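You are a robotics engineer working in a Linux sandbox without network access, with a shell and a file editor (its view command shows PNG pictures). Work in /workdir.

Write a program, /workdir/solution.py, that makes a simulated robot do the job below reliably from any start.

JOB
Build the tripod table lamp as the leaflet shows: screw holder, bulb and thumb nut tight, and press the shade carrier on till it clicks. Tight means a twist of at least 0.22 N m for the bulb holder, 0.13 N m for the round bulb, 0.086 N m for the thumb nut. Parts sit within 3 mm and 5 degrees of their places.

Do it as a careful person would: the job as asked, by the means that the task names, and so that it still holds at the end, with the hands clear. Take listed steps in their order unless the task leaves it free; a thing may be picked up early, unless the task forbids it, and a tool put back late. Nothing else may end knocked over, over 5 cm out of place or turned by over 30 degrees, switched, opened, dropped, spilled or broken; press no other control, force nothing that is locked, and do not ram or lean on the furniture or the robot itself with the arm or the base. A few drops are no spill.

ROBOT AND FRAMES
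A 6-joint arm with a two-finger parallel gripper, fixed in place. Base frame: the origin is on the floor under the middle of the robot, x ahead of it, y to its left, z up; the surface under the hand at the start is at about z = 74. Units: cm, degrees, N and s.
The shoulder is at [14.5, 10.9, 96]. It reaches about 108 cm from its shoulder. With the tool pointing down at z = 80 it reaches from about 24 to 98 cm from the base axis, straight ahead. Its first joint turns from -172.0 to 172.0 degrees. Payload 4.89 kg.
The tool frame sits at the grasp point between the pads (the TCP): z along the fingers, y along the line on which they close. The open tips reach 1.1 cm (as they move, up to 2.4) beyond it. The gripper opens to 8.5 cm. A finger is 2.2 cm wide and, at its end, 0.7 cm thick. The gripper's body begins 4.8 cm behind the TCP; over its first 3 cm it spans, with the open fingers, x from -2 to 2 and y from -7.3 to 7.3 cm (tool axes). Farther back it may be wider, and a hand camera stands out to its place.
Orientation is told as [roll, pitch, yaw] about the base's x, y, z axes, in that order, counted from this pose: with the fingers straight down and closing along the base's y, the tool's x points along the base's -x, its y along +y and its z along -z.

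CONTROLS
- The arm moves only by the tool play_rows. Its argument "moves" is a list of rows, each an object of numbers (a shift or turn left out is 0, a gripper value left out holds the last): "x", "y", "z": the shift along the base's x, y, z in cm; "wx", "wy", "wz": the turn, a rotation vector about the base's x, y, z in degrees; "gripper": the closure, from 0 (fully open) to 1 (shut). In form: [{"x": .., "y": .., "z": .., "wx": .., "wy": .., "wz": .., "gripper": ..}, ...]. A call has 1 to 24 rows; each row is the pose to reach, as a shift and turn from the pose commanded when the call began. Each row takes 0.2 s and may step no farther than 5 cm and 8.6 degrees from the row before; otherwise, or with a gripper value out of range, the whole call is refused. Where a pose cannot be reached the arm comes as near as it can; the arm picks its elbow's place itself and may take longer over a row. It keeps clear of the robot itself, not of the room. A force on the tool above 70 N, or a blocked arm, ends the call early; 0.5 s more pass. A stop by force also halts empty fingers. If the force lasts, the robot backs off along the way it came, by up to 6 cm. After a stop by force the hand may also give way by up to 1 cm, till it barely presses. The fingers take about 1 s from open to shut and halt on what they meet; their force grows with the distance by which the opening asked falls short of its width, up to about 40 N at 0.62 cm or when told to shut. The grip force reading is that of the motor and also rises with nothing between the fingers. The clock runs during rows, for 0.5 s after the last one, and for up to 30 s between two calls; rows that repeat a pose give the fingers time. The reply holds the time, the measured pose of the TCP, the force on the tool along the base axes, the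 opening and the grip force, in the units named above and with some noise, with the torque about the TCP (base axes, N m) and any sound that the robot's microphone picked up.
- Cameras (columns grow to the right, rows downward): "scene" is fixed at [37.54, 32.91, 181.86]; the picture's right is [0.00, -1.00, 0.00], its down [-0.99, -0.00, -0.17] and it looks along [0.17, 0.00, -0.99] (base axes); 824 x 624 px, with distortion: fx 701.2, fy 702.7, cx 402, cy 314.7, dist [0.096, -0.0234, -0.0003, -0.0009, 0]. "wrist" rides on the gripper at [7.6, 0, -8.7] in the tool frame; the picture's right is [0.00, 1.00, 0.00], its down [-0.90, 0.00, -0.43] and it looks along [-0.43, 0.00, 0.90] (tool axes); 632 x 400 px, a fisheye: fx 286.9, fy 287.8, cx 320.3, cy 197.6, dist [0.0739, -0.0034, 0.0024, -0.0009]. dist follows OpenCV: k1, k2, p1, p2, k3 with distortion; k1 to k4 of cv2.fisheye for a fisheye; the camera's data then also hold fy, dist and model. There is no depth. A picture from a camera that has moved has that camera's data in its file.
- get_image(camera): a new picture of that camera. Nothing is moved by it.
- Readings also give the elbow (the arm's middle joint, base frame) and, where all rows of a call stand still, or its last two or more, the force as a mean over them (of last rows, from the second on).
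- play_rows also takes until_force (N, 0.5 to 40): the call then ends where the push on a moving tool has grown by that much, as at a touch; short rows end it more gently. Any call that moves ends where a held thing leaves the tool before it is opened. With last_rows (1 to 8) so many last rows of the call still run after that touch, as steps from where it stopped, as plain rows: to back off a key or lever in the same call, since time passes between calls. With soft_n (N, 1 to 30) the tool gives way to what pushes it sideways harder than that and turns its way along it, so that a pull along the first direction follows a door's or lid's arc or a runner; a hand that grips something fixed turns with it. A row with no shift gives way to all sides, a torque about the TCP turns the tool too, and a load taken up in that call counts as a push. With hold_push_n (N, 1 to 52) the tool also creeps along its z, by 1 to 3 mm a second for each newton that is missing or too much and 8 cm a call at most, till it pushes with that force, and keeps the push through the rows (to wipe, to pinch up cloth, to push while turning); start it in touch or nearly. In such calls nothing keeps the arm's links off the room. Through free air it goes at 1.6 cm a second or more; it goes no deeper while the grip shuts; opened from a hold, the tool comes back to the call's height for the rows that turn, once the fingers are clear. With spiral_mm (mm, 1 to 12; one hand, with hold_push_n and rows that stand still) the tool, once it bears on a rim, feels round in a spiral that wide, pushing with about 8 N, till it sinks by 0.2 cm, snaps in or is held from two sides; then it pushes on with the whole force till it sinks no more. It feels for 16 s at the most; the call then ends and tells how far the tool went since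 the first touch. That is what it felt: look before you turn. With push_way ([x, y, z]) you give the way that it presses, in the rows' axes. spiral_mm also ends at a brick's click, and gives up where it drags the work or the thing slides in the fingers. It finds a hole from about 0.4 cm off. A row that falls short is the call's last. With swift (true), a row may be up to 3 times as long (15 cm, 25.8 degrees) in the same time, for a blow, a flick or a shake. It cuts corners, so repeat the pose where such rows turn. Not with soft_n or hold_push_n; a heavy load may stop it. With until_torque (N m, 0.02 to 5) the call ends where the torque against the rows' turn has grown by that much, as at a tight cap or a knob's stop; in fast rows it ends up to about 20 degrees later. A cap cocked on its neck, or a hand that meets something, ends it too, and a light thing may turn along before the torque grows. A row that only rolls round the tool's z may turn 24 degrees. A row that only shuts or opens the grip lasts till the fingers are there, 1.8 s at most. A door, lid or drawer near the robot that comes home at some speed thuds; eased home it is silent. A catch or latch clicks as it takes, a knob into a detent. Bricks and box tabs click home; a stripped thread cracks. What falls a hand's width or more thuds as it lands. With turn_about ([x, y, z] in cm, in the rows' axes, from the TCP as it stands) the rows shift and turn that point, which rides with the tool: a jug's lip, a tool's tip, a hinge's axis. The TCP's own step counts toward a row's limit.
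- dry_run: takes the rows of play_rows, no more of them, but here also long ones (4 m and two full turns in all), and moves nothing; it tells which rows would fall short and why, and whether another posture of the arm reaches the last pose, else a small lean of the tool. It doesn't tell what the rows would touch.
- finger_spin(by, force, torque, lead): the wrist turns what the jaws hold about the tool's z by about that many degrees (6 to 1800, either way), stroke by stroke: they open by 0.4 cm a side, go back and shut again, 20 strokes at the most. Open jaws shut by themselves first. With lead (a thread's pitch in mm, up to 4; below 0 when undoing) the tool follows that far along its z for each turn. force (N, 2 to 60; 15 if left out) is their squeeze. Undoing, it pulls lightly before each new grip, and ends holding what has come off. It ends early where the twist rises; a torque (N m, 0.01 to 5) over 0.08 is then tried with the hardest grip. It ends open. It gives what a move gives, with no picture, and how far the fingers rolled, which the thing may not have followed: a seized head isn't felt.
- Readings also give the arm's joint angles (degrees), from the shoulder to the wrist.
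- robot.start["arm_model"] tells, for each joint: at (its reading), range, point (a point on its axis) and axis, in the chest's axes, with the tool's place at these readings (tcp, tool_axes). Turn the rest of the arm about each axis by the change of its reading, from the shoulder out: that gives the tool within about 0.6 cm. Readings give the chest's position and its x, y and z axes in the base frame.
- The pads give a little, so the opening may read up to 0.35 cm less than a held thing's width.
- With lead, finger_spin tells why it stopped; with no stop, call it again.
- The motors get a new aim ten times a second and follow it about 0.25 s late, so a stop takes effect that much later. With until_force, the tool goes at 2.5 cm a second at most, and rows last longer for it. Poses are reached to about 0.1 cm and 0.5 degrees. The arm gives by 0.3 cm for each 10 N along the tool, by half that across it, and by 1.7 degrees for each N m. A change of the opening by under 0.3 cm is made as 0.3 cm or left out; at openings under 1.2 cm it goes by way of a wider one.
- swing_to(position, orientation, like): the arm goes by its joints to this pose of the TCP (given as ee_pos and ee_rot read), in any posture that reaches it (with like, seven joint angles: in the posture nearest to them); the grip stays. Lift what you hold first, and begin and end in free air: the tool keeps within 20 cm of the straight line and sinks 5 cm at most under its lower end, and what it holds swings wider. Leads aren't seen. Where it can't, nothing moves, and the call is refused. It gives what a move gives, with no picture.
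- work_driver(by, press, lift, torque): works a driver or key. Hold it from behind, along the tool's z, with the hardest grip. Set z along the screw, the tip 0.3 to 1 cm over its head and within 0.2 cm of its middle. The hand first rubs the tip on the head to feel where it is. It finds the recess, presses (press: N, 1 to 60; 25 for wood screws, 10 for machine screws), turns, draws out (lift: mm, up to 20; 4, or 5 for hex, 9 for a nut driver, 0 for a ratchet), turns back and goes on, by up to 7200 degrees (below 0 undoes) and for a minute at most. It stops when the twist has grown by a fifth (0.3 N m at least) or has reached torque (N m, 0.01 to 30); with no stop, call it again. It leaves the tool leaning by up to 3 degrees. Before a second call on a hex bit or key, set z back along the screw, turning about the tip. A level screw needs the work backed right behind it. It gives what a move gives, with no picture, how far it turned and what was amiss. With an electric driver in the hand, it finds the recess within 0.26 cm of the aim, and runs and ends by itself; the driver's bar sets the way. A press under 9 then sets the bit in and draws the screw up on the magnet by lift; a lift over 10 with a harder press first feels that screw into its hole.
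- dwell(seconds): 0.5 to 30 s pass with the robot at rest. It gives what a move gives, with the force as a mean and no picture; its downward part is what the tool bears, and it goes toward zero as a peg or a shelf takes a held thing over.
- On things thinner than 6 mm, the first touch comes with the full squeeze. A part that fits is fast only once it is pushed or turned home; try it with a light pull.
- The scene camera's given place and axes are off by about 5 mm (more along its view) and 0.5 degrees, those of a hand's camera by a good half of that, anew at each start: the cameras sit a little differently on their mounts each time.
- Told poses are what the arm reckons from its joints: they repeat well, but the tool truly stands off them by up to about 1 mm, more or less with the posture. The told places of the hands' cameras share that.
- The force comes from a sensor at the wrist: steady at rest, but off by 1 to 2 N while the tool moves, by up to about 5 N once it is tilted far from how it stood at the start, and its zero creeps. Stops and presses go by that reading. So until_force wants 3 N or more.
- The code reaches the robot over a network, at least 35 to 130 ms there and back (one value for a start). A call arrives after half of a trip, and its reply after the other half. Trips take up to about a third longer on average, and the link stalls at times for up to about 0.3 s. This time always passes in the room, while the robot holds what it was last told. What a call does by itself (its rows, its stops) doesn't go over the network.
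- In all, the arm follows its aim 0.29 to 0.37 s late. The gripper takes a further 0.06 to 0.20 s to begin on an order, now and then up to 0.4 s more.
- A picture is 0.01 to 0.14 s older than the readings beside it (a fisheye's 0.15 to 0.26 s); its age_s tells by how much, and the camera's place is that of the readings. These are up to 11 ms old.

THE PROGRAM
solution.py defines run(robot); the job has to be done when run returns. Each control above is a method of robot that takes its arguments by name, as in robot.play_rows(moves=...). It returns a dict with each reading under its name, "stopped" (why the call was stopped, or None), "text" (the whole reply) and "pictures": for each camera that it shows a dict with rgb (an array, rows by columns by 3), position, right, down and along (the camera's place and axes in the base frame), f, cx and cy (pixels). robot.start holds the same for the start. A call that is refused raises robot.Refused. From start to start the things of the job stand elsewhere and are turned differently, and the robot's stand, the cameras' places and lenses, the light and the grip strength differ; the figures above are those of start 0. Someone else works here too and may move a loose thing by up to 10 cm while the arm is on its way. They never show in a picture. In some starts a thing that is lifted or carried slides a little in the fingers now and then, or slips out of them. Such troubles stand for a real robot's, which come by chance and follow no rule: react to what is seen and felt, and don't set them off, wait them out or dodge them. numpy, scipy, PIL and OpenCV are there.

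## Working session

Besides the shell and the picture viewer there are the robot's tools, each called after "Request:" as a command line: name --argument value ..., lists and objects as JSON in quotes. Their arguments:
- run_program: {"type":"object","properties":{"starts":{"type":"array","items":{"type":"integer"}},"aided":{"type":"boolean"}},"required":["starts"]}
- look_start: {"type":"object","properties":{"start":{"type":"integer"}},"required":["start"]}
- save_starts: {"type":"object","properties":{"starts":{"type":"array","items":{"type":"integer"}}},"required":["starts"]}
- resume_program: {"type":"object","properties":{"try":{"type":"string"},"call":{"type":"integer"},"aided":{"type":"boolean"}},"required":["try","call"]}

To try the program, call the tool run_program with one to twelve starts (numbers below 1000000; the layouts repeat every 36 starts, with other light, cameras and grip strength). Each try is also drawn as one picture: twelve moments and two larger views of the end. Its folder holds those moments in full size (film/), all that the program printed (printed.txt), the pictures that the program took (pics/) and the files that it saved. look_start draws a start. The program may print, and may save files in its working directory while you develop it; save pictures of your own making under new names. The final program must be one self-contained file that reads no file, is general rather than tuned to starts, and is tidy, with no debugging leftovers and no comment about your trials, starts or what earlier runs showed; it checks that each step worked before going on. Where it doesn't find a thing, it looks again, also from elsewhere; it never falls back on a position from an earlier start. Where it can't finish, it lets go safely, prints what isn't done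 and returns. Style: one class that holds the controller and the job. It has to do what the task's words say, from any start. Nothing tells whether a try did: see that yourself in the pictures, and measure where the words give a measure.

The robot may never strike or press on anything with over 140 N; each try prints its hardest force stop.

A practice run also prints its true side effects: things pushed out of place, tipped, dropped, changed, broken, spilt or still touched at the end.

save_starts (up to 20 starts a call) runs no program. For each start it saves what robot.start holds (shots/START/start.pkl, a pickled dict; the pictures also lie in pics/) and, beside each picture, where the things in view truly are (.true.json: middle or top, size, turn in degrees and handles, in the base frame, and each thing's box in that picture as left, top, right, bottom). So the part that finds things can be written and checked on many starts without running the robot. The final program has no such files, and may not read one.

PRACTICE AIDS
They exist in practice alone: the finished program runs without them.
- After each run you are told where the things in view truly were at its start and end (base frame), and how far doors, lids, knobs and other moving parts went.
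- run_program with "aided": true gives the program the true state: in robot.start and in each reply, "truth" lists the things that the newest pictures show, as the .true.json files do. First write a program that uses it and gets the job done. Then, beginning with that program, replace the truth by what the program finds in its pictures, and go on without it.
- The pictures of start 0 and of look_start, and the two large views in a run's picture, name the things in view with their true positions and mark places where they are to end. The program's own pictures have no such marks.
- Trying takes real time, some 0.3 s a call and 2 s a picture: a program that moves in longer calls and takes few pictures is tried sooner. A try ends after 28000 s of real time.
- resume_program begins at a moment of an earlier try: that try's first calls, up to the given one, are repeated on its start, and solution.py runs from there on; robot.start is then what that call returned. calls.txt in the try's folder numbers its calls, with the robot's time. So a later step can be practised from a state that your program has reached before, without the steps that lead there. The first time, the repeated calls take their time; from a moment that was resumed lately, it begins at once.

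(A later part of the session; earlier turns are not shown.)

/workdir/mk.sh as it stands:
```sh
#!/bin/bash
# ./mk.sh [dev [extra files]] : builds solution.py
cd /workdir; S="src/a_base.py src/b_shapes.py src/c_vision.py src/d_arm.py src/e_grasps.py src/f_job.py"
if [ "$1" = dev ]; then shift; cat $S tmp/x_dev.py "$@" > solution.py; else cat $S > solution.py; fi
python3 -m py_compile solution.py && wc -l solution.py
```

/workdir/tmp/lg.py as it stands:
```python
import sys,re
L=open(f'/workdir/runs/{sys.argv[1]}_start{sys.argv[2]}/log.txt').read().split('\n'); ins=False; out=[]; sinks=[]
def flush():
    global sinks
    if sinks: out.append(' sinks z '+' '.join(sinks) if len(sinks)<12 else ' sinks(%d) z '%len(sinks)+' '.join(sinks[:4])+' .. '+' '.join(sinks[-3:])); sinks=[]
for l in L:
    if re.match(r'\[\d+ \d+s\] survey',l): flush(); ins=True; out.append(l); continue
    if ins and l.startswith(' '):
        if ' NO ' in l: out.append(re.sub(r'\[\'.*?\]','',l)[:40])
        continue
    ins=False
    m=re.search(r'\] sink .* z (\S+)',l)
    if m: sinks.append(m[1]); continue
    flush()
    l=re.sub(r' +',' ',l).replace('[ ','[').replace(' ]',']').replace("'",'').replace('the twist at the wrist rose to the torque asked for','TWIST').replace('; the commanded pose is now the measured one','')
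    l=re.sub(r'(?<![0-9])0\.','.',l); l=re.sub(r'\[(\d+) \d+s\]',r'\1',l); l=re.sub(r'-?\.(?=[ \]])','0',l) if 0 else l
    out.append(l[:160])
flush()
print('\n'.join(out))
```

```bash
cd /workdir; cat tmp/x_dev.py; cat tmp/res.py; cat tmp/off.py; cat tmp/x7.py
```

```text
import pickle, time, traceback, resource
import builtins
LOG=open('log.txt','w')
def print(*a):
    builtins.print(*a,file=LOG,flush=True)
    if str(a[0]).startswith(('Trouble','Not done','The lamp','Traceback','real')): builtins.print(str(a[0])[-300:])
np.set_printoptions(precision=2,suppress=True,linewidth=170)
NAMES={'lamp foot':'foot','lamp leg':'leg','lamp hub':'hub','drum shade':'shade','bulb holder':'holder','round bulb':'bulb','shade carrier':'carrier','thumb nut':'nut','bulb stand':'stand'}
MID={'foot':8.1,'leg':0,'hub':1,'holder':1.78,'stand':1,'bulb':3.35,'carrier':5.98,'shade':5.29,'nut':1.2}
class Spy:
    def __init__(s,robot,dev): s.r=robot; s.dev=dev; s.start=robot.start; s.Refused=robot.Refused; s.n=0
    def __getattr__(s,k):
        f=getattr(s.r,k)
        def g(**kw):
            s.n+=1; r=f(**kw)
            if k=='get_image': s.dev.pic=r['pictures']['wrist']; s.dev.truth=r.get('truth') or []
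            odd={a:(b[:60] if isinstance(b,str) and 'as much as was asked' in b else b) for a,b in r.items() if not a.startswith('stopped in') and a not in('text','t','ee_pos','ee_rot','wrist_force','ft_torque','finger_gap','grip_force','joint angles','elbow',"joints allow a turn about the tool's z of",'chest position','chest axes','pictures','truth','mean force') and b}
            if odd and not (list(odd)==['stopped'] and 'until_force' in kw and 'left' not in odd['stopped']): print(f'      [{s.n}] {k} {odd} gap {r.get("finger_gap")}')
            return r
        return g
class Dev(LampBuilder):
    def __init__(s,robot):
        s.truth=[]; s.shots=[]; s.depth=0; s.t0=time.time(); super().__init__(Spy(robot,s))
    def err(s,t):
        c=[u for u in s.truth if NAMES.get(u['name'])==t['kind']]
        if not c: return ''
        p=apply(t['pose'],[0,0,MID[t['kind']]]); u=min(c,key=lambda u:np.linalg.norm(p-u['centre']))
        return f"err {p-u['centre']} tilt {angle(t['pose'][:3,2],Z):.1f}/{u['tilt']}"+(" yaw %.1f"%wrap(bearing(t['pose'][:3,0])-u['yaw']+90,120) if t['kind']=='foot' else ' yaw %.1f'%wrap(bearing(t['pose'][:3,0])-u['yaw']+150,120) if t['kind']=='shade' else '')
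    def log(s,*a): s.mute or print('  '*s.depth+f'[{s.robot.n} {s.reply["t"]:.0f}s]',*a)
    def state(s):
        idx=lambda t:[i for i,u in enumerate(s.things) if u is t][0]
        return dict(things=[dict(t) for t in s.things],built=[idx(t) for t in s.built],held=idx(s.held) if s.held else None,hold=dict(s.hold) if s.hold else None,mount=s.mount,colour=s.colour,calibrated=s.calibrated,level=s.level)
    def look(s):
        v=super().look(); p=dict(s.pic); p.update(tool=s.tool,gap=s.gap,truth=s.truth,name=str(len(s.shots)),call=s.robot.n,state=s.state()); s.shots.append(p); v['name']=p['name']; return v
    def chart(s,views,g=()):
        super().chart(views,g); s.charted=(s.field.astype(np.float16),s.table)
    def refit(s,t,views,*a,**k):
        old=t['pose']; ok=super().refit(t,views,*a,**k); g=[t]+s.built*(t['kind']=='foot')
        s.log('refit',t['kind'],[v['name'] for v in views],'OK' if ok else 'NO','%.2f'%score(g,views,s.things),'moved',difference(old,t['pose']),s.err(t)); return ok
    def find_turn(s,f,v,k):
        old=f['pose']; s.mute=1; r=super().find_turn(f,v,k); s.mute=0; s.log('find_turn',f['kind'],r,'%.2f'%score(s.group(f),v,s.things),difference(old,f['pose']),s.err(f)); return r
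    mute=0
    def measure_hold(s,view):
        old=s.hold['pose']; a=agreement(s.held,view,s.others(s.held)); super().measure_hold(view)
        s.log('hold',s.held['kind'],view['name'],'%.2f -> %.2f (%d)'%(a[0],*agreement(s.held,view,s.others(s.held))),'in tool',difference(inverse(old),inverse(s.hold['pose'])),s.err(s.held))
    def follow(s,poses,**o):
        try:
            r=super().follow(poses,**o)
            if not r and o.get('until_force') in (5,6): s.log('stop, left',difference(s.tool,poses[-1]),'F',s.reply['wrist_force'],'T',s.reply['ft_torque'],'z %.2f'%s.tool[2,3])
            return r
        except RuntimeError:
            s.log('short, left',difference(s.tool,poses[-1]),'q',s.joints,'F',s.reply['wrist_force'],'T',s.reply['ft_torque'],s.reply['stopped']); raise
    def feel(s,way,force=4):
        a=s.tool; n=s.robot.n; r=super().feel(way,force); s.log('sink %.2f of %.2f'%((s.tool[:3,3]-a[:3,3])@unit(way),np.linalg.norm(way)),r,'z %.2f'%tip(s.held or part('',s.tool))[2],'calls',s.robot.n-n,'F',s.reply['wrist_force']); return r
    def stand_up(s,place):
        h=s.hold['pose']; c,a,b=leading_corner(place,s.hold); A=np.array([a,b,Z]); o=A@(leading_corner(s.held['pose'],s.hold)[0]-c); super().stand_up(place); s.log('stand_up corner',o,'pivot %.1f'%difference(inverse(h),inverse(s.hold['pose']))[4],'F',A@s.reply['wrist_force'])
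    def measure_tip(s,view,rise):
        old=tip(s.held); a=agreement(s.held,view,s.others(s.held)); super().measure_tip(view,rise)
        s.log('tip rise %.2f'%rise,view['name'],'%.2f -> %.2f (%d)'%(a[0],*agreement(s.held,view,s.others(s.held))),'moved',tip(s.held)-old,s.err(s.held))
    def twist_felt(s,n):
        m=super().twist_felt(n); s.log('twist %.3f q6 %.0f'%(m,s.joints[5]),'F',s.reply['wrist_force']); return m
    def attempt(s,step):
        if s.skip: s.skip-=1; return True
        s.stepno+=1
        pickle.dump(dict(s.state(),charted=getattr(s,'charted',None),stepno=s.stepno-1),open('ck_%d.pkl'%s.robot.n,'wb')); return super().attempt(step)
    skip=stepno=0
    def restore(s,f):
        S=pickle.load(open(f,'rb')); s.things=S['things']; s.built=[s.things[i] for i in S['built']]; s.held=None if S['held'] is None else s.things[S['held']]
        for k in ('hold','mount','colour','calibrated','level','charted'): setattr(s,k,S[k])
        s.field,s.table=S['charted'][0].astype(float),S['charted'][1]; s.skip=s.stepno=S['stepno']; s.surveys=1
    def centre_on(s,t,place):
        a=s.tool; super().centre_on(t,place); s.log('centre',difference(a,s.tool))
    def pick(s,t,hold,lift=4.0):
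        s.log('pick',t['kind'],t['pose'][:3,3].round(),'cost %.2f'%hold['cost'],'q',arm_joints(s.arm,t['pose']@hold['pose']).round()); super().pick(t,hold,lift); s.log('held gap',s.gap,'F',s.reply['wrist_force'])
    def report(s):
        for t in s.things: print('    ',t['kind'],centre(t),s.err(t))
        print('     mount',difference(frame(),s.mount))
    def save(s):
        pickle.dump(s.shots,open('shots.pkl','wb')); pickle.dump(dict(s.state(),charted=getattr(s,'charted',None),arm=s.arm,tool=s.tool,joints=s.joints,gap=s.gap),open('state.pkl','wb'))
def traced(name):
    def f(s,*a,**k):
        s.log(name,*[x['kind'] if isinstance(x,dict) and 'kind' in x else x for x in a if isinstance(x,(str,float)) or isinstance(x,dict) and 'kind' in x]); s.depth+=1
        try:
            r=getattr(LampBuilder,name)(s,*a,**k)
            if name=='survey': s.report()
            return r
        finally: s.depth-=1
    setattr(Dev,name,f)
for n in 'survey calibrate relay fit_leg choose_site fit screw tighten line_up press carry_foot set_down withdraw insert straighten clear_round search'.split(): traced(n)
def run(robot):
    d=Dev(robot)
    try: MAIN(d)
    except Exception: print(traceback.format_exc())
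    finally: d.save(); print('real %.0f s cpu %.0f s mem %d MB'%(time.time()-d.t0,time.process_time(),resource.getrusage(0).ru_maxrss/1024))
def MAIN(d): d.build()
# summary of a batch: picks, troubles, hard values
import sys,re,glob
for d in sorted(glob.glob(f'runs/{sys.argv[1]}_start*'),key=lambda d:int(d.split('start')[1])):
    L=open(d+'/log.txt').read().split('\n'); out=[]; n=0
    for l in L:
        if '] sink' in l: n+=1
        m=re.search(r'\] (pick|straighten|survey|screw|withdraw|set_down|search) ?(\w*)',l)
        if m:
            if n>(6 if out and out[-1].startswith('leg') else 2): out[-1]+='*%d'%n
            n=0
            if m[1]=='pick': out.append(m[2][:3])
            elif m[1] in('survey','set_down','search'): out.append({'survey':'S','set_down':'v','search':'?'}[m[1]])
        if l.startswith('Trouble'): out.append('<'+l[9:-1]+'>')
        if l.startswith(('Not done','The lamp','Traceback')): out.append(l[:20])
    print(d.split('start')[1],' '.join(out))
# offline builder restored from a shot's state
exec(open('tmp/t_sim.py').read().split("if __name__")[0])
def shot(run,start,i,S={}):
    if (run,start) not in S: S[run,start]=pickle.load(open(f'runs/{run}_start{start}/shots.pkl','rb'))
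    p=S[run,start][i]; st=p['state']; v=make_view(p,p['tool'],p['gap']); v['name']=p['name']; v['truth']=p['truth']; L=S[run,start][-1]['state']; aim(v,L['mount']); develop(v,L['colour']); return v,st
def at(run,start,i):
    v,st=shot(run,start,i); F=pickle.load(open(f'runs/{run}_start{start}/state.pkl','rb')); s=Sim(start%36); s.arm=F['arm']
    s.things=[dict(t) for t in st['things']]; s.built=[s.things[j] for j in st['built']]; s.held=None if st['held'] is None else s.things[st['held']]; s.hold=st['hold']
    s.field,s.table=F['charted'][0].astype(float),F['charted'][1]; s.tool=v['tool']; s.joints=arm_joints(s.arm,s.tool); s.gap=v['gap']; return s,v
def MAIN(d):
    S=pickle.load(open('/workdir/runs/053_start27/shots.pkl','rb'))[86]['state']; del_=None
    d.restore('/workdir/runs/053_start27/ck_663.pkl'); d.things=S['things']; d.built=[d.things[i] for i in S['built']]
    nut=d.one('nut'); nut['grip']=np.array([30.17,45.88,104.0]); d.line_up(nut); print(d.reply['wrist_force']); d.let_go(4.2); d.withdraw()
```

View /workdir/runs/044_start23/film.png

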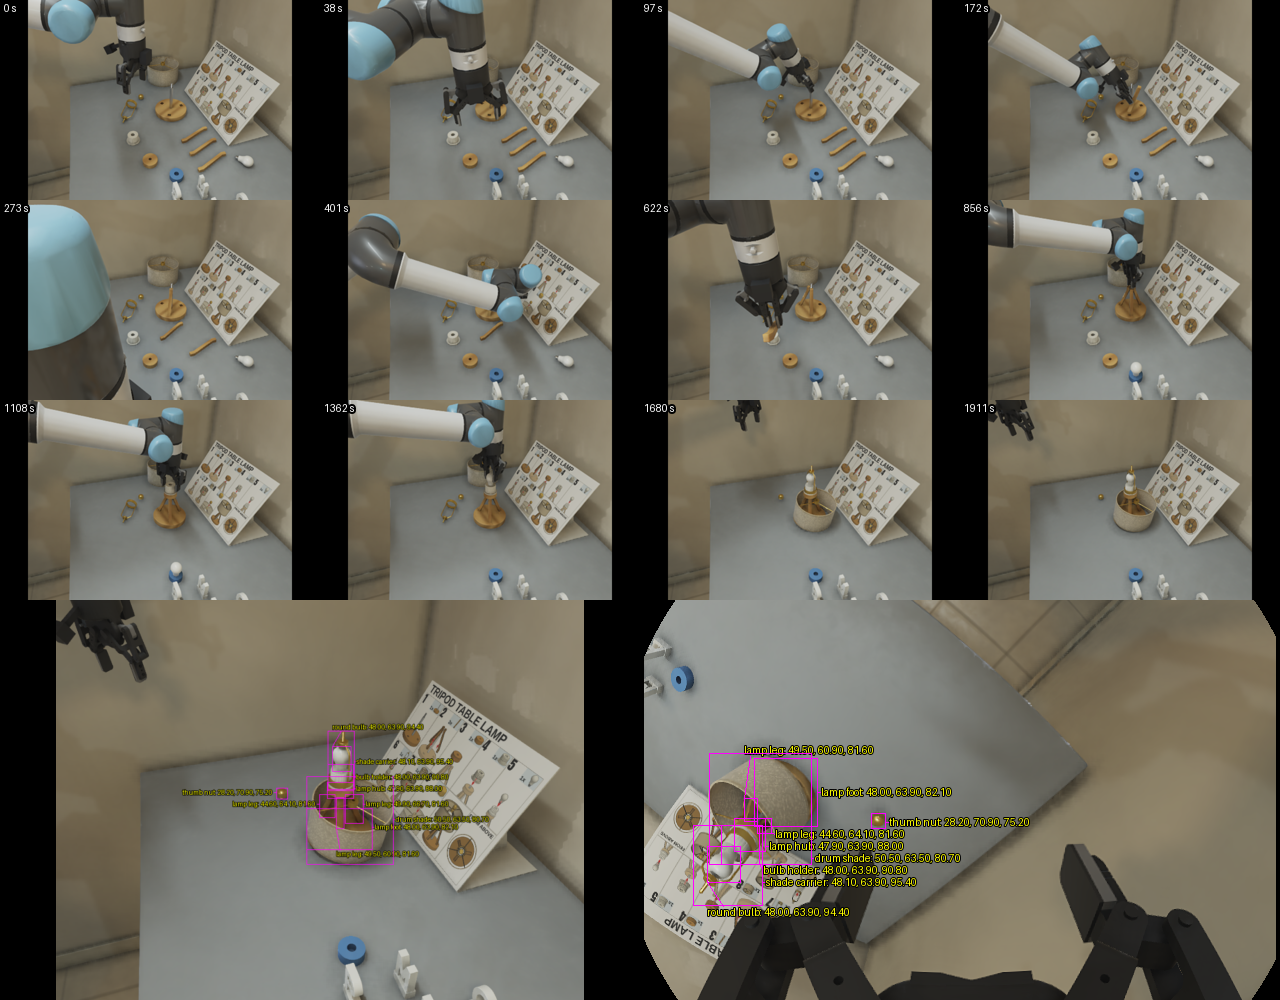

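```bash
cd /workdir; tail -30 runs/044_start23/printed.txt | cut -c1-400; for r in 044 045 047 053 056; do echo == $r; python3 tmp/res.py $r | cut -c1-330; done
```

```text
Trouble: the leg isn't between the fingers.
Trouble: the leg doesn't go on.
Trouble: the carrier isn't where it was.
Trouble: the shade slipped out of the fingers.
Trouble: the foot wasn't found again.
Trouble: the foot wasn't found again.
Trouble: the foot wasn't found again.
Trouble: the foot wasn't found again.
Trouble: the foot wasn't found again.
Not done: shade, nut.
real 862 s cpu 86 s mem 397 MB
== 044
1 S leg leg*10 foo <a move ended short (out of reach)> S leg bul*3 nut v foo hub hol bul car <the carrier isn't where it was> S ? car sha nut The lamp is built.
3 S leg leg foo <a move ended short (out of reach)> S leg <the leg doesn't go on>*14 S v leg bul foo hub hol <the holder isn't between the fingers> S ? hol bul car sha <the shade slipped out of the fingers> S ? sha nut v nut The lamp is built.
12 S leg foo leg foo leg bul*3 foo hub hol bul car sha <the shade slipped out of the fingers> S ? sha nut The lamp is built.
20 S leg leg foo leg bul foo hub hol bul car sha nut*4 The lamp is built.
22 S leg*10 leg leg v foo leg hol v bul*3 nut v foo hub hol bul car sha <the shade slipped out of the fingers> S ? sha <the shade slipped out of the fingers> S ? ? sha <the nut wasn't found> S nut The lamp is built.
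23 S leg leg <the leg isn't between the fingers> S ? leg foo leg <the leg doesn't go on>*11 S v leg bul v bul*3 foo hub hol bul car sha <the carrier isn't where it was> S <the shade slipped out of the fingers> S <the foot wasn't found again> S <the foot wasn't found again> S <the foot wasn't found again> S <the foot wasn't found
28 S leg leg foo leg bul hub hol bul car <the carrier isn't where it was> S ? car sha nut The lamp is built.
33 S leg foo leg foo leg bul car <the carrier doesn't lie as it seemed> S <the carrier can't be reached> S ? <row 2 steps farther than a row can; nothing moved> S ? <row 1 steps farther than a row can; nothing moved> S ? <row 2 steps farther than a row can; nothing moved> S ? <row 1 steps farther than a row can; nothing moved> S
== 045
2 S leg leg foo leg bul hub hol bul car sha nut The lamp is built.
4 S leg leg leg v foo leg bul*3 foo hub hol bul car*3 sha nut The lamp is built.
5 S leg foo leg leg v foo leg bul*3 foo hub hol bul car sha nut The lamp is built.
6 S <the foot isn't where it was seen> S leg leg foo foo leg bul*3 foo hub hol*3 bul car sha nut The lamp is built.
8 S leg foo leg <the leg isn't between the fingers> S ? foo leg foo leg bul hub hol bul car sha nut The lamp is built.
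9 S leg foo leg foo leg bul*3 foo hub hol bul car sha*3 nut The lamp is built.
13 S leg leg leg bul foo hub hol bul car sha nut v nut The lamp is built.
33 S leg foo leg foo <the foot slipped out of the fingers> S foo leg bul*3 car v foo hub hol bul car*3 sha <the shade slipped out of the fingers> S ? sha nut <the nut slipped out of the fingers> S ? nut v nut <the nut doesn't go on>*28 S <the nut slipped out of the fingers> S ? nut <the nut slipped out of the fingers> S ? nut v 
== 047
14 S leg <the leg isn't where it was> S ? leg foo leg foo leg bul*3 foo foo hub hol bul car sha nut The lamp is built.
16 S leg foo leg foo leg bul*3 foo hub hol bul car <the carrier isn't where it was> S ? car v <the carrier can't be reached> S ? <the carrier can't be reached> S ? <the carrier can't be reached> S ? <the carrier can't be reached> S ? <the carrier can't be reached> S ? <the carrier can't be reached> S ? <the carrier can't be reac
17 S <the foot isn't where it was seen> S leg leg foo leg bul foo hub hol bul car sha nut The lamp is built.
18 S leg foo leg foo leg bul hub hol bul car sha nut The lamp is built.
19 S foo leg leg foo leg bul hub hol bul car sha nut The lamp is built.
21 S leg <the leg isn't where it was> S ? leg foo leg v <the leg doesn't go on> S ? leg v <the leg doesn't go on> S ? leg foo leg*17 v <the leg doesn't go on> S ? leg bul*3 hub hol bul car sha nut The lamp is built.
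25 S leg <the leg isn't where it was> S ? leg leg foo leg bul*3 sha v nut v foo foo foo <the foot doesn't come to stand right> S foo foo foo <the foot doesn't come to stand right> S hub hol bul car sha nut v <the nut slipped out of the fingers> S ? nut v nut v nut The lamp is built.
26 S leg foo leg leg v foo leg hol v bul*3 car v foo hub hol bul car sha nut The lamp is built.
== 053
16 S leg foo leg <the leg slipped out of the fingers> S ? leg foo leg bul*3 car v foo hub hol bul car <the carrier isn't where it was> S ? car v car sha nut The lamp is built.
21 S leg leg foo leg bul*5 hub hol bul car sha <the shade isn't where it was> S ? sha nut The lamp is built.
24 S leg foo leg foo foo leg bul v bul*3 foo hub hol bul car sha nut The lamp is built.
27 S leg foo leg foo leg bul foo <the leg isn't where it was> S hub hol bul car sha nut The lamp is built.
29 S <the foot isn't where it was seen> S leg foo leg foo leg bul*3 foo hub hol bul car sha nut The lamp is built.
30 S leg foo leg leg v foo leg bul*3 nut v hub hol bul car sha nut The lamp is built.
31 S leg leg <the leg isn't where it was> S ? foo leg foo leg bul*3 foo hub hol bul car sha nut The lamp is built.
32 S leg foo leg foo leg bul v bul hub hol bul car sha nut The lamp is built.
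== 056
35 S leg leg foo leg bul v bul*3 foo hub hol bul car sha nut The lamp is built.
36 S leg leg <the leg isn't between the fingers> S ? foo leg foo leg bul*3 nut v foo hub hol bul car sha nut The lamp is built.
43 S leg leg <the leg isn't where it was> S ? foo leg leg v foo leg bul*3 car v foo hub hol bul car sha nut The lamp is built.
46 S leg foo leg*12 foo leg bul*3 foo hub hol bul car <the carrier doesn't lie as it seemed> S car sha nut The lamp is built.
47 S leg leg leg v foo leg bul v bul foo hub hol bul*3 car sha nut The lamp is built.
51 S leg foo leg foo leg hol v bul foo hub hol bul car sha nut The lamp is built.
59 S leg leg foo leg bul v bul foo hub hol bul car*3 sha nut The lamp is built.
70 S leg foo leg foo leg <the leg slipped out of the fingers> S ? leg <the leg isn't where it was> S ? leg foo hub hol bul car sha nut The lamp is built.
```

```bash
cd /workdir; ./mk.sh dev
```

```text
2220 solution.py
```

Request:
run_program --starts '[72,73,74,75,76,77,78,80]' --aided true

```text
start 72: the program ran to its end; ended at 1751 s after 685 calls; force stops 0; side effects: none; picture: runs/057_start72/film.png
truly, at the start (base frame, cm): lamp foot middle [66.3, 32.3, 82.1], turned -66.0 degrees; lamp leg middle [68.3, 17.3, 74.7], turned -88.0 degrees; lamp leg middle [66.9, 6.7, 74.7], turned -90.0 degrees; lamp leg middle [69.1, -4.3, 74.7], turned -98.0 degrees; lamp hub middle [48.6, 31.4, 75.0], turned -42.0 degrees; drum shade middle [77.5, 55.9, 79.3], turned 176.0 degrees; bulb holder middle [41.1, 11.5, 75.8], turned 0.0 degrees; round bulb middle [50.6, 6.4, 75.5], turned 42.0 degrees; shade carrier middle [49.5, 47.7, 75.8], turned 8.0 degrees; thumb nut middle [61.6, 61.4, 75.2], turned 57.0 degrees; bulb stand middle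 [56.0, -4.5, 75.0], turned -90.0 degrees; block letter middle [53.0, -12.5, 77.4], turned -90.0 degrees; lamp leaflet middle [89.6, 16.2, 87.3], turned -91.0 degrees
truly, at the end (base frame, cm): lamp foot middle [66.6, 41.9, 82.1], turned -1.0 degrees; lamp leg middle [66.6, 38.6, 81.6], turned -91.0 degrees; lamp leg middle [69.6, 43.6, 81.6], turned 30.0 degrees; lamp leg middle [58.8, 0.0, 74.9], turned 174.0 degrees; lamp hub middle [48.6, 31.4, 75.0], turned -42.0 degrees; drum shade middle [77.5, 55.9, 79.3], turned 176.0 degrees; bulb holder middle [41.1, 11.5, 75.8], turned 0.0 degrees; round bulb middle [50.6, 6.4, 75.5], turned 42.0 degrees; shade carrier middle [49.5, 47.7, 75.8], turned 8.0 degrees; thumb nut middle [61.6, 61.4, 75.2], turned 57.0 degrees
Trouble: the foot isn't where it was seen.
Trouble: the leg slipped out of the fingers.
Trouble: there is no good place for the lamp.
Trouble: there is no good place for the lamp.
Trouble: there is no good place for the lamp.
Trouble: there is no good place for the lamp.
Trouble: there is no good place for the lamp.
Trouble: there is no good place for the lamp.
Trouble: there is no good place for the lamp.
Trouble: there is no good place for the lamp.
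Trouble: there is no good place for the lamp.
Trouble: there is no good place for the lamp.
Trouble: there is no good place for the lamp.
Trouble: there is no good place for the lamp.
Not done: leg 3, placing the foot, hub, holder, bulb, carrier, shade, nut.
real 1442 s cpu 839 s mem 413 MB

start 73: the program ran to its end; ended at 1711 s after 802 calls; force stops 0; side effects: none; picture: runs/057_start73/film.png
truly, at the start (base frame, cm): lamp foot middle [40.2, 73.2, 82.1], turned -100.0 degrees; lamp leg middle [51.8, 62.9, 74.7], turned -44.0 degrees; lamp leg middle [56.9, 57.5, 74.7], turned -47.0 degrees; lamp leg middle [67.0, 55.3, 74.7], turned -48.0 degrees; lamp hub middle [45.6, 49.6, 75.0], turned 106.0 degrees; drum shade middle [22.1, 92.8, 79.3], turned -51.0 degrees; bulb holder middle [21.1, 52.7, 75.8], turned -130.0 degrees; round bulb middle [24.6, 37.0, 75.5], turned 79.0 degrees; shade carrier middle [12.6, 60.0, 75.8], turned -53.0 degrees; thumb nut middle [34.9, 87.0, 75.2], turned -120.0 degrees
truly, at the end (base frame, cm): lamp foot middle [60.1, 54.0, 82.1], turned 144.0 degrees; lamp leg middle [56.7, 54.4, 81.6], turned -5.0 degrees; lamp leg middle [61.5, 50.9, 81.6], turned -66.0 degrees; lamp leg middle [62.1, 56.7, 81.6], turned -126.0 degrees; lamp hub middle [60.2, 53.9, 88.0], turned 113.0 degrees; drum shade middle [60.1, 54.0, 95.3], turned 146.0 degrees; bulb holder middle [60.1, 54.0, 90.8], turned 153.0 degrees; round bulb middle [60.1, 54.0, 94.4], turned 145.0 degrees; shade carrier middle [60.1, 54.0, 95.4], turned 26.0 degrees; thumb nut middle [60.1, 54.0, 101.7], turned 56.0 degrees; block letter middle [56.9, 32.2, 77.4], turned -45.0 degrees; bulb stand middle [53.3, 39.9, 75.0], turned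 -45.0 degrees; block letter middle [63.3, 38.5, 77.4], turned -45.0 degrees; block letter middle [62.6, 26.5, 77.4], turned -45.0 degrees
The lamp is built.
real 919 s cpu 74 s mem 293 MB

start 74: the program ran to its end; ended at 1651 s after 773 calls; force stops 0; side effects: none; picture: runs/057_start74/film.png
truly, at the start (base frame, cm): lamp foot middle [61.4, 37.3, 82.1], turned 171.0 degrees; lamp leg middle [71.0, 19.5, 74.7], turned -88.0 degrees; lamp leg middle [69.5, 9.4, 74.7], turned -89.0 degrees; lamp leg middle [74.5, 1.4, 74.7], turned -87.0 degrees; lamp hub middle [74.7, 34.8, 75.0], turned -98.0 degrees; drum shade middle [62.8, 59.1, 79.3], turned 168.0 degrees; bulb holder middle [58.8, 18.1, 75.8], turned -105.0 degrees; round bulb middle [46.9, 1.8, 75.5], turned -154.0 degrees; shade carrier middle [46.2, 21.1, 75.8], turned -171.0 degrees; thumb nut middle [43.2, 48.2, 75.2], turned 19.0 degrees
truly, at the end (base frame, cm): lamp foot middle [61.6, 37.3, 82.1], turned 107.0 degrees; lamp leg middle [60.8, 34.0, 81.6], turned -101.0 degrees; lamp leg middle [59.2, 39.6, 81.6], turned -43.0 degrees; lamp hub middle [61.7, 37.4, 88.0], turned -108.0 degrees; drum shade middle [61.6, 37.3, 95.2], turned -11.0 degrees; bulb holder middle [61.6, 37.3, 90.8], turned -140.0 degrees; round bulb middle [61.6, 37.3, 94.4], turned -174.0 degrees; shade carrier middle [61.6, 37.3, 95.4], turned -11.0 degrees; thumb nut middle [61.6, 37.3, 101.7], turned -165.0 degrees
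Trouble: the leg isn't where it was.
The lamp is built.
real 890 s cpu 69 s mem 286 MB

start 75: the program ran to its end; ended at 1729 s after 773 calls; force stops 0; side effects: none; picture: runs/057_start75/film.png
truly, at the start (base frame, cm): lamp foot middle [40.9, 62.3, 82.1], turned 130.0 degrees; lamp leg middle [60.3, 63.8, 74.7], turned -43.0 degrees; lamp leg middle [63.5, 56.5, 74.7], turned -44.0 degrees; lamp leg middle [74.7, 52.6, 74.7], turned -39.0 degrees; lamp hub middle [45.7, 44.1, 75.0], turned -76.0 degrees; drum shade middle [29.7, 95.5, 79.3], turned -51.0 degrees; bulb holder middle [55.6, 47.4, 75.8], turned -25.0 degrees; round bulb middle [32.4, 44.6, 75.5], turned -118.0 degrees; shade carrier middle [40.4, 83.9, 75.8], turned -38.0 degrees; thumb nut middle [28.5, 75.9, 75.2], turned 88.0 degrees
truly, at the end (base frame, cm): lamp foot middle [23.9, 47.9, 82.1], turned 33.0 degrees; lamp leg middle [20.6, 47.8, 81.6], turned 3.0 degrees; lamp leg middle [25.5, 50.9, 81.6], turned -117.0 degrees; lamp leg middle [25.7, 45.0, 81.6], turned 125.0 degrees; lamp hub middle [24.0, 48.0, 88.0], turned -64.0 degrees; drum shade middle [23.9, 48.0, 95.3], turned 153.0 degrees; bulb holder middle [23.9, 47.9, 90.8], turned -65.0 degrees; round bulb middle [23.9, 47.9, 94.4], turned 158.0 degrees; shade carrier middle [23.9, 47.9, 95.4], turned -146.0 degrees; thumb nut middle [23.9, 47.9, 101.7], turned -85.0 degrees
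Trouble: the shade slipped out of the fingers.
The lamp is built.
real 947 s cpu 111 s mem 313 MB

start 76: the program ran to its end; ended at 1540 s after 712 calls; force stops 0; side effects: none; picture: runs/057_start76/film.png
truly, at the start (base frame, cm): lamp foot middle [69.6, 18.1, 82.1], turned 170.0 degrees; lamp leg middle [71.7, 2.5, 74.7], turned -94.0 degrees; lamp leg middle [71.0, -5.0, 74.7], turned -90.0 degrees; lamp leg middle [70.5, -14.1, 74.7], turned -82.0 degrees; lamp hub middle [57.0, 3.1, 75.0], turned 169.0 degrees; drum shade middle [81.1, 43.7, 79.3], turned -87.0 degrees; bulb holder middle [41.3, 21.3, 75.8], turned 67.0 degrees; round bulb middle [52.9, -6.8, 75.5], turned -166.0 degrees; shade carrier middle [51.7, 17.4, 75.8], turned 20.0 degrees; thumb nut middle [45.5, 41.0, 75.2], turned -126.0 degrees
truly, at the end (base frame, cm): lamp foot middle [69.8, 18.0, 82.1], turned 94.0 degrees; lamp leg middle [68.3, 15.0, 81.6], turned -114.0 degrees; lamp leg middle [67.9, 20.8, 81.6], turned 125.0 degrees; lamp hub middle [69.9, 18.0, 88.0], turned -175.0 degrees; drum shade middle [69.9, 18.0, 95.2], turned 97.0 degrees; bulb holder middle [69.8, 18.0, 90.7], turned -13.0 degrees; round bulb middle [69.8, 18.0, 94.4], turned 164.0 degrees; shade carrier middle [69.8, 18.0, 95.4], turned -22.0 degrees; thumb nut middle [69.8, 18.0, 101.7], turned 33.0 degrees
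The lamp is built.
real 825 s cpu 49 s mem 278 MB

start 77: the program ran to its end; ended at 1758 s after 770 calls; force stops 0; side effects: none; picture: runs/057_start77/film.png
truly, at the start (base frame, cm): lamp foot middle [40.8, 64.5, 82.1], turned 45.0 degrees; lamp leg middle [56.0, 60.4, 74.7], turned -37.0 degrees; lamp leg middle [65.3, 57.4, 74.7], turned -44.0 degrees; lamp leg middle [74.0, 50.4, 74.7], turned -26.0 degrees; lamp hub middle [55.4, 72.7, 75.0], turned 72.0 degrees; bulb holder middle [57.8, 47.4, 75.8], turned 29.0 degrees; round bulb middle [48.3, 40.0, 75.5], turned 59.0 degrees; shade carrier middle [16.9, 67.1, 75.8], turned -58.0 degrees; thumb nut middle [44.2, 78.0, 75.2], turned 21.0 degrees; block letter middle [75.3, 20.9, 77.4], turned -45.0 degrees; block letter middle [69.7, 26.5, 77.4], turned -45.0 degrees; block letter middle [64.0, 32.2, 77.4], turned -45.0 degrees; block letter middle [76.0, 32.9, 77.4], turned -45.0 degrees; block letter middle [81.7, 27.2, 77.4], turned -45.0 degrees; block letter middle [70.4, 38.5, 77.4], turned -45.0 degrees; bulb stand middle [60.5, 40.0, 75.0], turned -45.0 degrees
truly, at the end (base frame, cm): lamp foot middle [29.9, 56.0, 82.1], turned 139.0 degrees; lamp leg middle [32.2, 58.5, 81.6], turned -130.0 degrees; lamp leg middle [26.6, 56.7, 81.6], turned -11.0 degrees; lamp leg middle [31.0, 52.8, 81.6], turned 109.0 degrees; drum shade middle [29.9, 56.0, 95.3], turned 138.0 degrees; bulb holder middle [29.9, 56.0, 90.8], turned -29.0 degrees; round bulb middle [29.9, 56.0, 94.4], turned -154.0 degrees; shade carrier middle [29.9, 56.0, 95.4], turned -162.0 degrees; thumb nut middle [29.9, 56.0, 101.7], turned -151.0 degrees
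Trouble: the carrier isn't where it was.
The lamp is built.
real 944 s cpu 110 s mem 313 MB

start 78: the program ran to its end; ended at 2003 s after 964 calls; force stops 0; side effects: none; picture: runs/057_start78/film.png
truly, at the start (base frame, cm): lamp foot middle [8.7, 59.2, 82.1], turned 40.0 degrees; lamp leg middle [44.9, 62.6, 74.7], turned -45.0 degrees; lamp leg middle [49.6, 56.3, 74.7], turned -43.0 degrees; lamp leg middle [53.2, 49.5, 74.7], turned -42.0 degrees; lamp hub middle [30.5, 47.7, 75.0], turned 49.0 degrees; drum shade middle [14.3, 92.0, 79.3], turned -149.0 degrees; bulb holder middle [31.6, 58.6, 75.8], turned -63.0 degrees; round bulb middle [27.5, 77.0, 75.5], turned 19.0 degrees; shade carrier middle [20.3, 69.2, 75.8], turned 40.0 degrees; thumb nut middle [-2.7, 77.8, 75.2], turned -85.0 degrees; block letter middle [55.5, 26.5, 77.4], turned -45.0 degrees; block letter middle [61.2, 20.9, 77.4], turned -45.0 degrees; block letter middle [49.9, 32.2, 77.4], turned -45.0 degrees; block letter middle [61.9, 32.9, 77.4], turned -45.0 degrees; block letter middle [67.5, 27.2, 77.4], turned -45.0 degrees; block letter middle [56.2, 38.5, 77.4], turned -45.0 degrees
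truly, at the end (base frame, cm): lamp foot middle [14.0, 49.9, 82.1], turned 39.0 degrees; lamp leg middle [16.1, 47.2, 81.6], turned 129.0 degrees; lamp leg middle [10.7, 49.4, 81.6], turned -171.0 degrees; lamp hub middle [13.9, 49.8, 88.0], turned 67.0 degrees; drum shade middle [14.1, 49.9, 95.2], turned -83.0 degrees; bulb holder middle [14.0, 49.9, 90.7], turned -122.0 degrees; round bulb middle [14.0, 49.9, 94.4], turned 57.0 degrees; shade carrier middle [14.0, 49.9, 95.3], turned 36.0 degrees; thumb nut middle [14.0, 49.9, 101.7], turned -17.0 degrees
Trouble: the carrier slipped out of the fingers.
The lamp is built.
real 1139 s cpu 120 s mem 311 MB

start 80: the program ran to its end; ended at 1777 s after 810 calls; force stops 0; side effects: none; picture: runs/057_start80/film.png
truly, at the start (base frame, cm): lamp foot middle [35.0, 68.0, 82.1], turned -57.0 degrees; lamp leg middle [47.3, 60.5, 74.7], turned -37.0 degrees; lamp leg middle [52.8, 52.9, 74.7], turned -49.0 degrees; lamp leg middle [63.4, 46.1, 74.7], turned -49.0 degrees; lamp hub middle [26.5, 50.3, 75.0], turned -70.0 degrees; drum shade middle [19.3, 87.9, 79.3], turned -137.0 degrees; bulb holder middle [43.5, 45.9, 75.8], turned -49.0 degrees; round bulb middle [24.0, 37.8, 75.5], turned 99.0 degrees; shade carrier middle [19.2, 60.9, 75.8], turned -112.0 degrees; thumb nut middle [10.9, 66.0, 75.2], turned 35.0 degrees
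truly, at the end (base frame, cm): lamp foot middle [33.6, 66.3, 82.1], turned 163.0 degrees; lamp leg middle [30.3, 65.6, 81.6], turned -167.0 degrees; lamp leg middle [35.9, 63.9, 81.6], turned -46.0 degrees; lamp hub middle [33.6, 66.4, 88.0], turned -63.0 degrees; drum shade middle [33.7, 66.4, 95.2], turned 45.0 degrees; bulb holder middle [33.6, 66.3, 90.7], turned -94.0 degrees; round bulb middle [33.6, 66.3, 94.4], turned -164.0 degrees; shade carrier middle [33.6, 66.3, 95.3], turned 45.0 degrees; thumb nut middle [33.6, 66.3, 101.7], turned -152.0 degrees
Trouble: the leg isn't where it was.
The lamp is built.
real 958 s cpu 83 s mem 295 MB
```

```bash
cd /workdir; python3 tmp/res.py 057 | cut -c1-300; grep -l "hardest press\|leant" runs/057*/log.txt; python3 tmp/lg.py 057 72 | head -90 | cut -c1-200
```

```text
72 S <the foot isn't where it was seen> S leg foo leg <the leg slipped out of the fingers> S ? leg <there is no good place for the lamp>*6 S <there is no good place for the lamp> S <there is no good place for the lamp> S <there is no good place for the lamp> S <there is no good place for the lamp> S
73 S leg leg foo leg bul*3 nut v foo hub hol bul car sha nut The lamp is built.
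74 S leg leg foo leg <the leg isn't where it was> S ? leg bul hub hol bul car sha nut The lamp is built.
75 S leg leg foo leg bul foo hub hol bul car sha <the shade slipped out of the fingers> S ? sha nut The lamp is built.
76 S leg leg foo leg bul*3 hub hol bul car sha nut The lamp is built.
77 S leg leg foo leg bul*3 foo hub hol bul car <the carrier isn't where it was> S ? car sha nut The lamp is built.
78 S leg leg foo leg bul*3 foo hub hol bul car <the carrier slipped out of the fingers> S ? car sha nut The lamp is built.
80 S leg foo leg <the leg isn't where it was> S ? leg foo leg bul hub hol bul car sha nut The lamp is built.
[0 0s] survey
Trouble: the foot isnt where it was seen.
[59 120s] survey
113 fit_leg
 113 insert leg
 113 pick leg [67. 7. 75.] cost .00 q [-1. 52. 70. 84. 105. -18.]
 118 refit leg [35] OK .92 moved [.06 .03 . . . .03] err [-.03 .01 .03] tilt 90.0/90
 125 held gap 1.2 F [-1.1, -.3, .2]
 128 refit foot [36] OK .94 moved [-.05 -. .03 . . .05] err [-.14 -.06 .04] tilt .0/0 yaw .4
 128 hold leg 36 .59 -> .79 (87) in tool [-.04 .05 .01 -.06 .59 .28] err [.01 .03 -.04] tilt 158.5/21
 sinks z 76.65 76.46 76.48 76.44 76.46
 149 stand_up corner [.16 .02 1.07] pivot .4 F [-1.55 -1.47 -.9]
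 sinks z 74.97
 155 refit leg [37] OK .82 moved [.06 .1 .01 -.34 -.19 .77] err [-.09 .05 .06] tilt 179.6/0
155 fit_leg
 155 carry_foot 1.8
 155 pick foot [67. 42. 74.] cost .00 q [24. 38. 74. 112. 90. 40.]
 158 refit foot [38] OK .82 moved [.04 .01 -.01 . . -.03] err [-.1 -.05 .04] tilt .0/0 yaw .4
 165 held gap .92 F [-.9, -.6, -13.4]
 sinks z 74.22
 177 find_turn foot True .80 [-.06 .05 -.01 . . 4.94] err [-.1 -.01 .03] tilt .0/0 yaw -.2
 177 insert leg
 177 pick leg [69. -4. 75.] cost .15 q [-11. 50. 73. 92. 104. -22.]
 181 refit leg [41] OK .92 moved [.08 -.03 . . . .05] err [-.07 -.04 .03] tilt 90.0/90
 188 held gap 1.2 F [-1.1, -.5, .0]
 [189] play_rows {stopped: stopped in row 6: the held thing left the tool} gap .0
 189 short, left [1.12 30.97 2.04 13.1 -56.69 -1.49] q [-2.5 32.2 93.7 111.9 105.8 -13.1] F [-.7, -.4, .7] T [.11, -.15, .01] stopped in row 6: the held thing l
Trouble: the leg slipped out of the fingers.
[190 383s] survey
240 fit_leg
 240 insert leg
 240 pick leg [68. 17. 75.] cost .15 q [7. 52. 68. 87. 99. -14.]
 244 refit leg [57] OK .93 moved [.09 -.07 . -. -. .03] err [.03 .01 .03] tilt 90.0/90
 251 held gap 1.2 F [-.7, -.4, .8]
 254 refit foot [58] OK .93 moved [-.05 -.04 .07 . . .32] err [-.12 .06 .] tilt .0/0 yaw .1
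 254 hold leg 58 .79 -> .89 (86) in tool [.08 -.01 .1 .27 1.14 .26] err [-.04 .03 -.] tilt 158.3/22
 sinks z 76.63 76.42 76.42 76.35 76.39
 276 stand_up corner [.15 -. 1.04] pivot .3 F [-1.12 -1.28 -.6]
 sinks z 74.95
 282 refit leg [59] OK .81 moved [.22 .04 .02 -.18 .13 .96] err [.04 -.01 .02] tilt 179.8/0
282 fit_leg
Trouble: there is no good place for the lamp.
[283 609s] survey
320 fit_leg
Trouble: there is no good place for the lamp.
[321 716s] survey
357 fit_leg
Trouble: there is no good place for the lamp.
[358 821s] survey
390 fit_leg
Trouble: there is no good place for the lamp.
[391 913s] survey
430 fit_leg
Trouble: there is no good place for the lamp.
[431 1026s] survey
467 fit_leg
Trouble: there is no good place for the lamp.
[468 1133s] survey
504 fit_leg
Trouble: there is no good place for the lamp.
[505 1238s] survey
537 fit_leg
Trouble: there is no good place for the lamp.
[538 1331s] survey
577 fit_leg
Trouble: there is no good place for the lamp.
[578 1443s] survey
614 fit_leg
Trouble: there is no good place for the lamp.
[615 1551s] survey
651 fit_leg
Trouble: there is no good place for the lamp.
[652 1656s] survey
684 fit_leg
Trouble: there is no good place for the lamp.
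684 withdraw
Not done: leg 3, placing the foot, hub, holder, bulb, carrier, shade, nut.
real 1442 s cpu 839 s mem 413 MB
```

View /workdir/runs/057_start72/film.png

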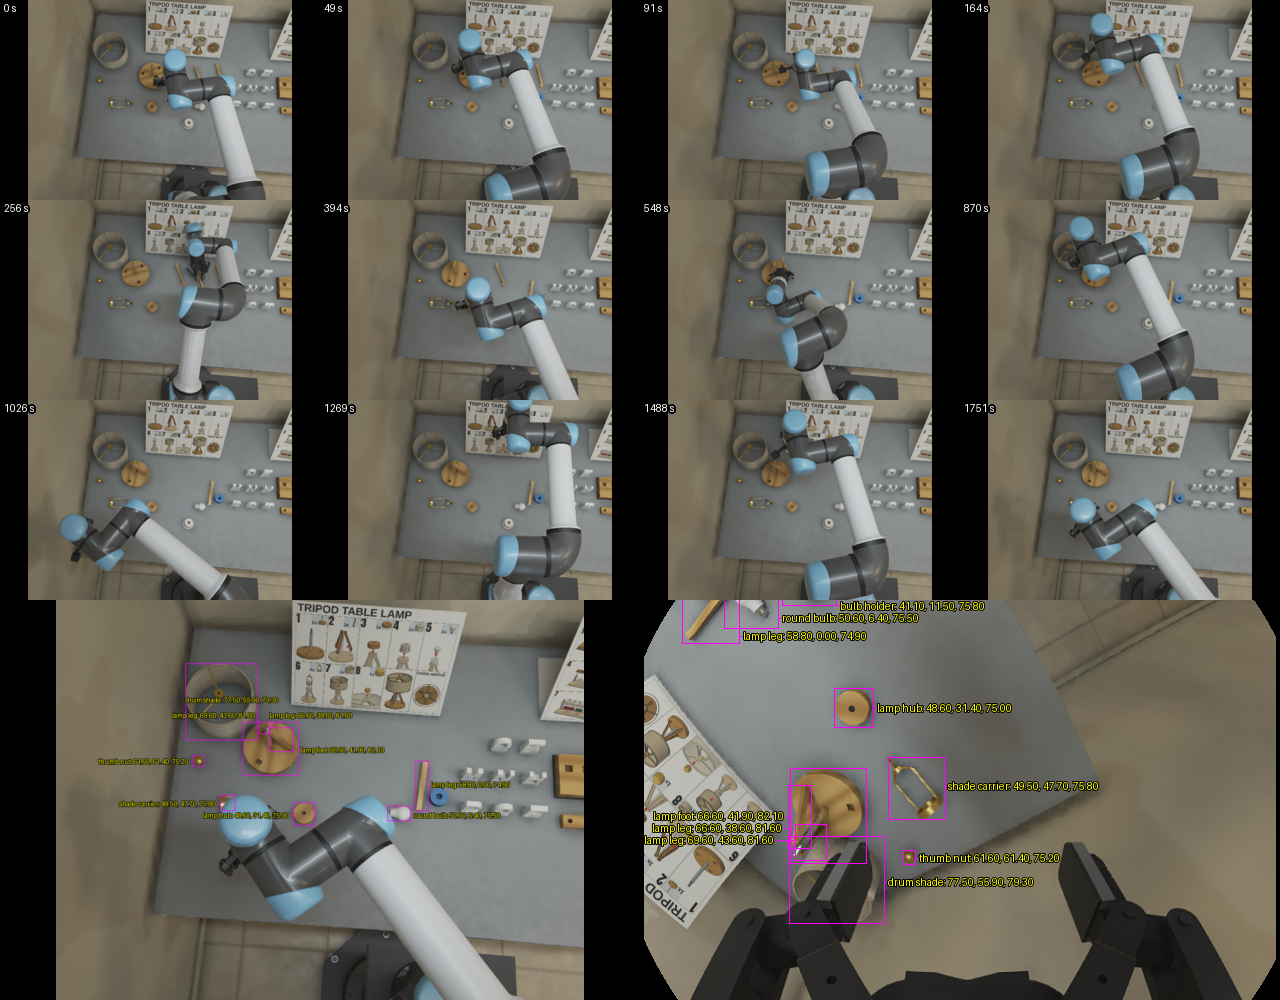

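```bash
cd /workdir; cat tmp/t_sim.py; cat tmp/t_drop.py; cat tmp/simall.sh; cat tmp/sub.py; nproc; free -g
```

```text
# offline kinematic mock: runs the planner through the whole job
exec(open('tmp/lib.py').read())
for f in ('e_grasps','f_job'): exec(compile(open(f'src/{f}.py').read(),f'src/{f}.py','exec'))
import traceback
np.set_printoptions(precision=1,suppress=True,linewidth=170)
V=os.environ.get('V')
class Sim(LampBuilder):
    def __init__(s,i):
        S=pickle.load(open(f'tmp/st/{i}.pkl','rb')); s.S=S
        class R: Refused=ValueError; start=None
        s.robot=R
        s.arm=S['arm']; s.level=74.; s.things=S['things']; s.built=[]; s.held=s.hold=None; s.field=distance_field(S['heights']); s.table=S['table']
        s.tool=S['tool']; s.joints=S['joints']; s.gap=8.5; s.ev=[]; s.rows=0; s.least=(9,''); s.stage=''; s.doubted=None; s.reply={'wrist_force':[0,0,0],'heard':'snap'}; s.barred=[]; s.fallen=set()
    def follow(s,poses,**o):
        for p in poses:
            q=arm_joints(s.arm,p)
            if q is None: raise RuntimeError(f'MOCK unreachable {p[:3,3]} from q {s.joints}')
            if abs(q-s.joints).max()>45: raise RuntimeError(f'MOCK joint jump {s.joints} {q}')
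            if robot_spheres(s.arm,q,s.gap)[1]<0: s.ev.append('!self')
            s.joints=q; s.tool=p; s.rows+=1
            if s.held: s.put(s.held,s.tool@inverse(s.hold['pose']))
        return True
    def set_gap(s,g):
        s.gap=max(g,s.want) if g<s.gap else g
    want=0
    def pick(s,t,hold,lift=4.0):
        if V: print('  pick',t['kind'],centre(t),'tilt %.0f'%angle((t['pose']@hold['pose'])[:3,2],-Z),'room %.2f'%s.pick_room(t,hold,s.others(t)),arm_joints(s.arm,t['pose']@hold['pose']))
        s.want=hold['width']; s.gap=hold['opening']; super().pick(t,hold,lift); s.want=0
    def grip(s,k,w): s.gap=w
    def pause(s): pass
    def look(s): return None
    def tour(s,poses):
        for pose in poses:
            path=s.route(pose) if s.room_at(arm_joints(s.arm,pose),s.gap,s.others(s.held),s.load())>AMPLE else None
            if path: s.follow(path)
            else: s.ev.append('noview')
        return []
    def refit(s,*a,**k): return True
    def measure_hold(s,v): pass
    def measure_base(s,b): pass
    def find_turn(s,*a): return True
    def measure_tip(s,v,r): pass
    def feel(s,way,f=4):
        if f==11: s.touches=[-1.0]
        k=s.touches.pop(0) if s.touches else .5; s.line(shifted(s.tool,unit(way)*(k if k>0 else np.linalg.norm(way)+k))); return True
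    touches=[]
    def insert(s,t,seat): s.touches=[2,.65,.3,.45,.01,1.15] if t['kind']=='leg' else [-1.2,-.7] if seat.beside else [-.7]; return super().insert(t,seat)
    def survey(s): pass
    def set_down(s,g): s.touches=[-.4]; super().set_down(g)
    def screw(s,t):
        t['pose']=shifted(t['pose'],-SEATS[t['kind']].travel*Z); s.let_go(ROUND_GRIPS[t['kind']][0]+1.5)
    def relay(s,t,sh=()):
        a=centre(t); r=super().relay(t,sh); s.ev.append('relay %s %.0f t%.0f'%(t['kind'],np.linalg.norm(centre(t)-a),angle(t['pose'][:3,2],Z))+'X'*(not r)); return r
    def carry_foot(s,hold,pose,lift):
        d=difference(s.one('foot')['pose'],pose); r=super().carry_foot(hold,pose,lift)
        if 1: s.ev.append('foot %.0f/%.0f%s'%(np.linalg.norm(d[:3]),d[5],'^'*(lift>2)))
        return r
    def attempt(s,step):
        t0=time.time()
        try: step(); return True
        except RuntimeError as e:
            s.ev.append(f'** {e}')
            if V: traceback.print_exc()
            return False
        finally:
            if time.time()-t0>12: s.ev.append('(%.0fs)'%(time.time()-t0))
def picture(s):
    h=s.S['heights']; k=6
    im=np.where(np.isinf(h),40,np.where(h>0,200-5*np.minimum(h,28),np.where(s.table,245,215))).astype(np.uint8); im=cv2.cvtColor(cv2.resize(im[::-1,::-1].copy(),None,fx=k,fy=k,interpolation=cv2.INTER_NEAREST),cv2.COLOR_GRAY2BGR)
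    px=lambda p:(int((AREA[1][1]-.5-p[1])*k),int((AREA[1][0]-.5-p[0])*k))
    for r in (40,60,80,92): cv2.circle(im,px(s.arm['base']),r*k,(200,160,160),1)
    for t in s.things:
        col={'bulb':(0,0,255),'stand':(255,0,0),'carrier':(0,160,200),'leg':(30,70,130),'nut':(255,0,255),'holder':(0,160,0)}.get(t['kind'],(90,130,170))
        for p in placed_spheres(t): cv2.circle(im,px(p),int(p[3]*k*.7),col,-1)
    return im[:int(118*k),int(18*k):int(140*k)]
if __name__=='__main__':
  ims=[]
  for i in map(int,sys.argv[1:]):
    s=Sim(i); t0=time.time(); ims.append(picture(s))
    import io,contextlib
    if V: s.build()
    else:
        with contextlib.redirect_stdout(io.StringIO()) as o: s.build()
    print(i,'OK' if len(s.built)==9 else f'FAIL {len(s.built)}','%.0fs'%(time.time()-t0),s.rows,'rows','; '.join(s.ev),flush=True); ims.append(picture(s))
  if os.environ.get('P'): mont(ims,'tmp/m.png',min(4,len(ims)))
# mock: a part in a random rest at a random place; can it be made ready?
exec(open('tmp/t_sim.py').read().split("if __name__")[0])
for seed in map(int,sys.argv[2:]):
    rng=np.random.default_rng(seed); s=Sim(seed%36); kind=sys.argv[1]; t=s.one(kind); R=UPSETS.get(kind,[])+RESTS[kind][:1]*(kind in('leg','bulb','carrier'))
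    rest=R[rng.integers(len(R))][0]; c=centre(t)
    while True:
        spot=np.r_[c[:2]+rng.normal(0,8,2),74]; u=resting(kind,rest,rng.uniform(0,360),spot)
        if s.clearance(placed_spheres(u),s.others(t))>-.2 and s.table[tuple((spot[:2]-AREA[0]).astype(int))]: break
    t['pose']=u['pose']; t0=time.time(); a=angle(t['pose'][:3,2],Z); gap=s.clearance(placed_spheres(u),s.others(t))
    ok=s.attempt(lambda: s.fit_leg(1) if 0 else s.make_ready(t))
    if ok and kind=='leg':
        s.things=[x for x in s.things if x is t or x['kind']!='leg' or x.update(kind='leg') is None]; s.all=lambda k,f=s.all:[t] if k=='leg' else f(k); ok=s.attempt(lambda: s.fit_leg(1))
    print(kind,seed,'OK' if ok else 'FAIL','tilt %.0f gap %.1f r %.0f'%(a,gap,np.linalg.norm((spot-s.arm['base'])[:2])),'%.0fs'%(time.time()-t0),'; '.join(s.ev),flush=True)
#!/bin/bash
cd /workdir; export OMP_NUM_THREADS=1 OPENBLAS_NUM_THREADS=1
echo ${@:-$(seq 0 35)} | tr ' ' '\n' | xargs -P2 -I{} sh -c "timeout ${T:-40} python3 tmp/t_sim.py {} 2>&1 | tail -1 | grep . || echo {} timeout" | sort -n
def sub(p,a,b):
    p=p if '/' in p else {'a':'src/a_base.py','b':'src/b_shapes.py','c':'src/c_vision.py','d':'src/d_arm.py','e':'src/e_grasps.py','f':'src/f_job.py','x':'tmp/x_dev.py'}[p]
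    s=open(p).read(); assert s.count(a)>=1,(p,a); open(p,'w').write(s.replace(a,b))
def between(p,a,b,new):
    p=p if '/' in p else {'a':'src/a_base.py','b':'src/b_shapes.py','c':'src/c_vision.py','d':'src/d_arm.py','e':'src/e_grasps.py','f':'src/f_job.py','x':'tmp/x_dev.py'}[p]
    s=open(p).read(); i=s.index(a); j=s.index(b,i+1); open(p,'w').write(s[:i]+new+s[j:])
2
               total        used        free      shared  buff/cache   available
Mem:               3           0           3           0           0           3
Swap:              0           0           0
```

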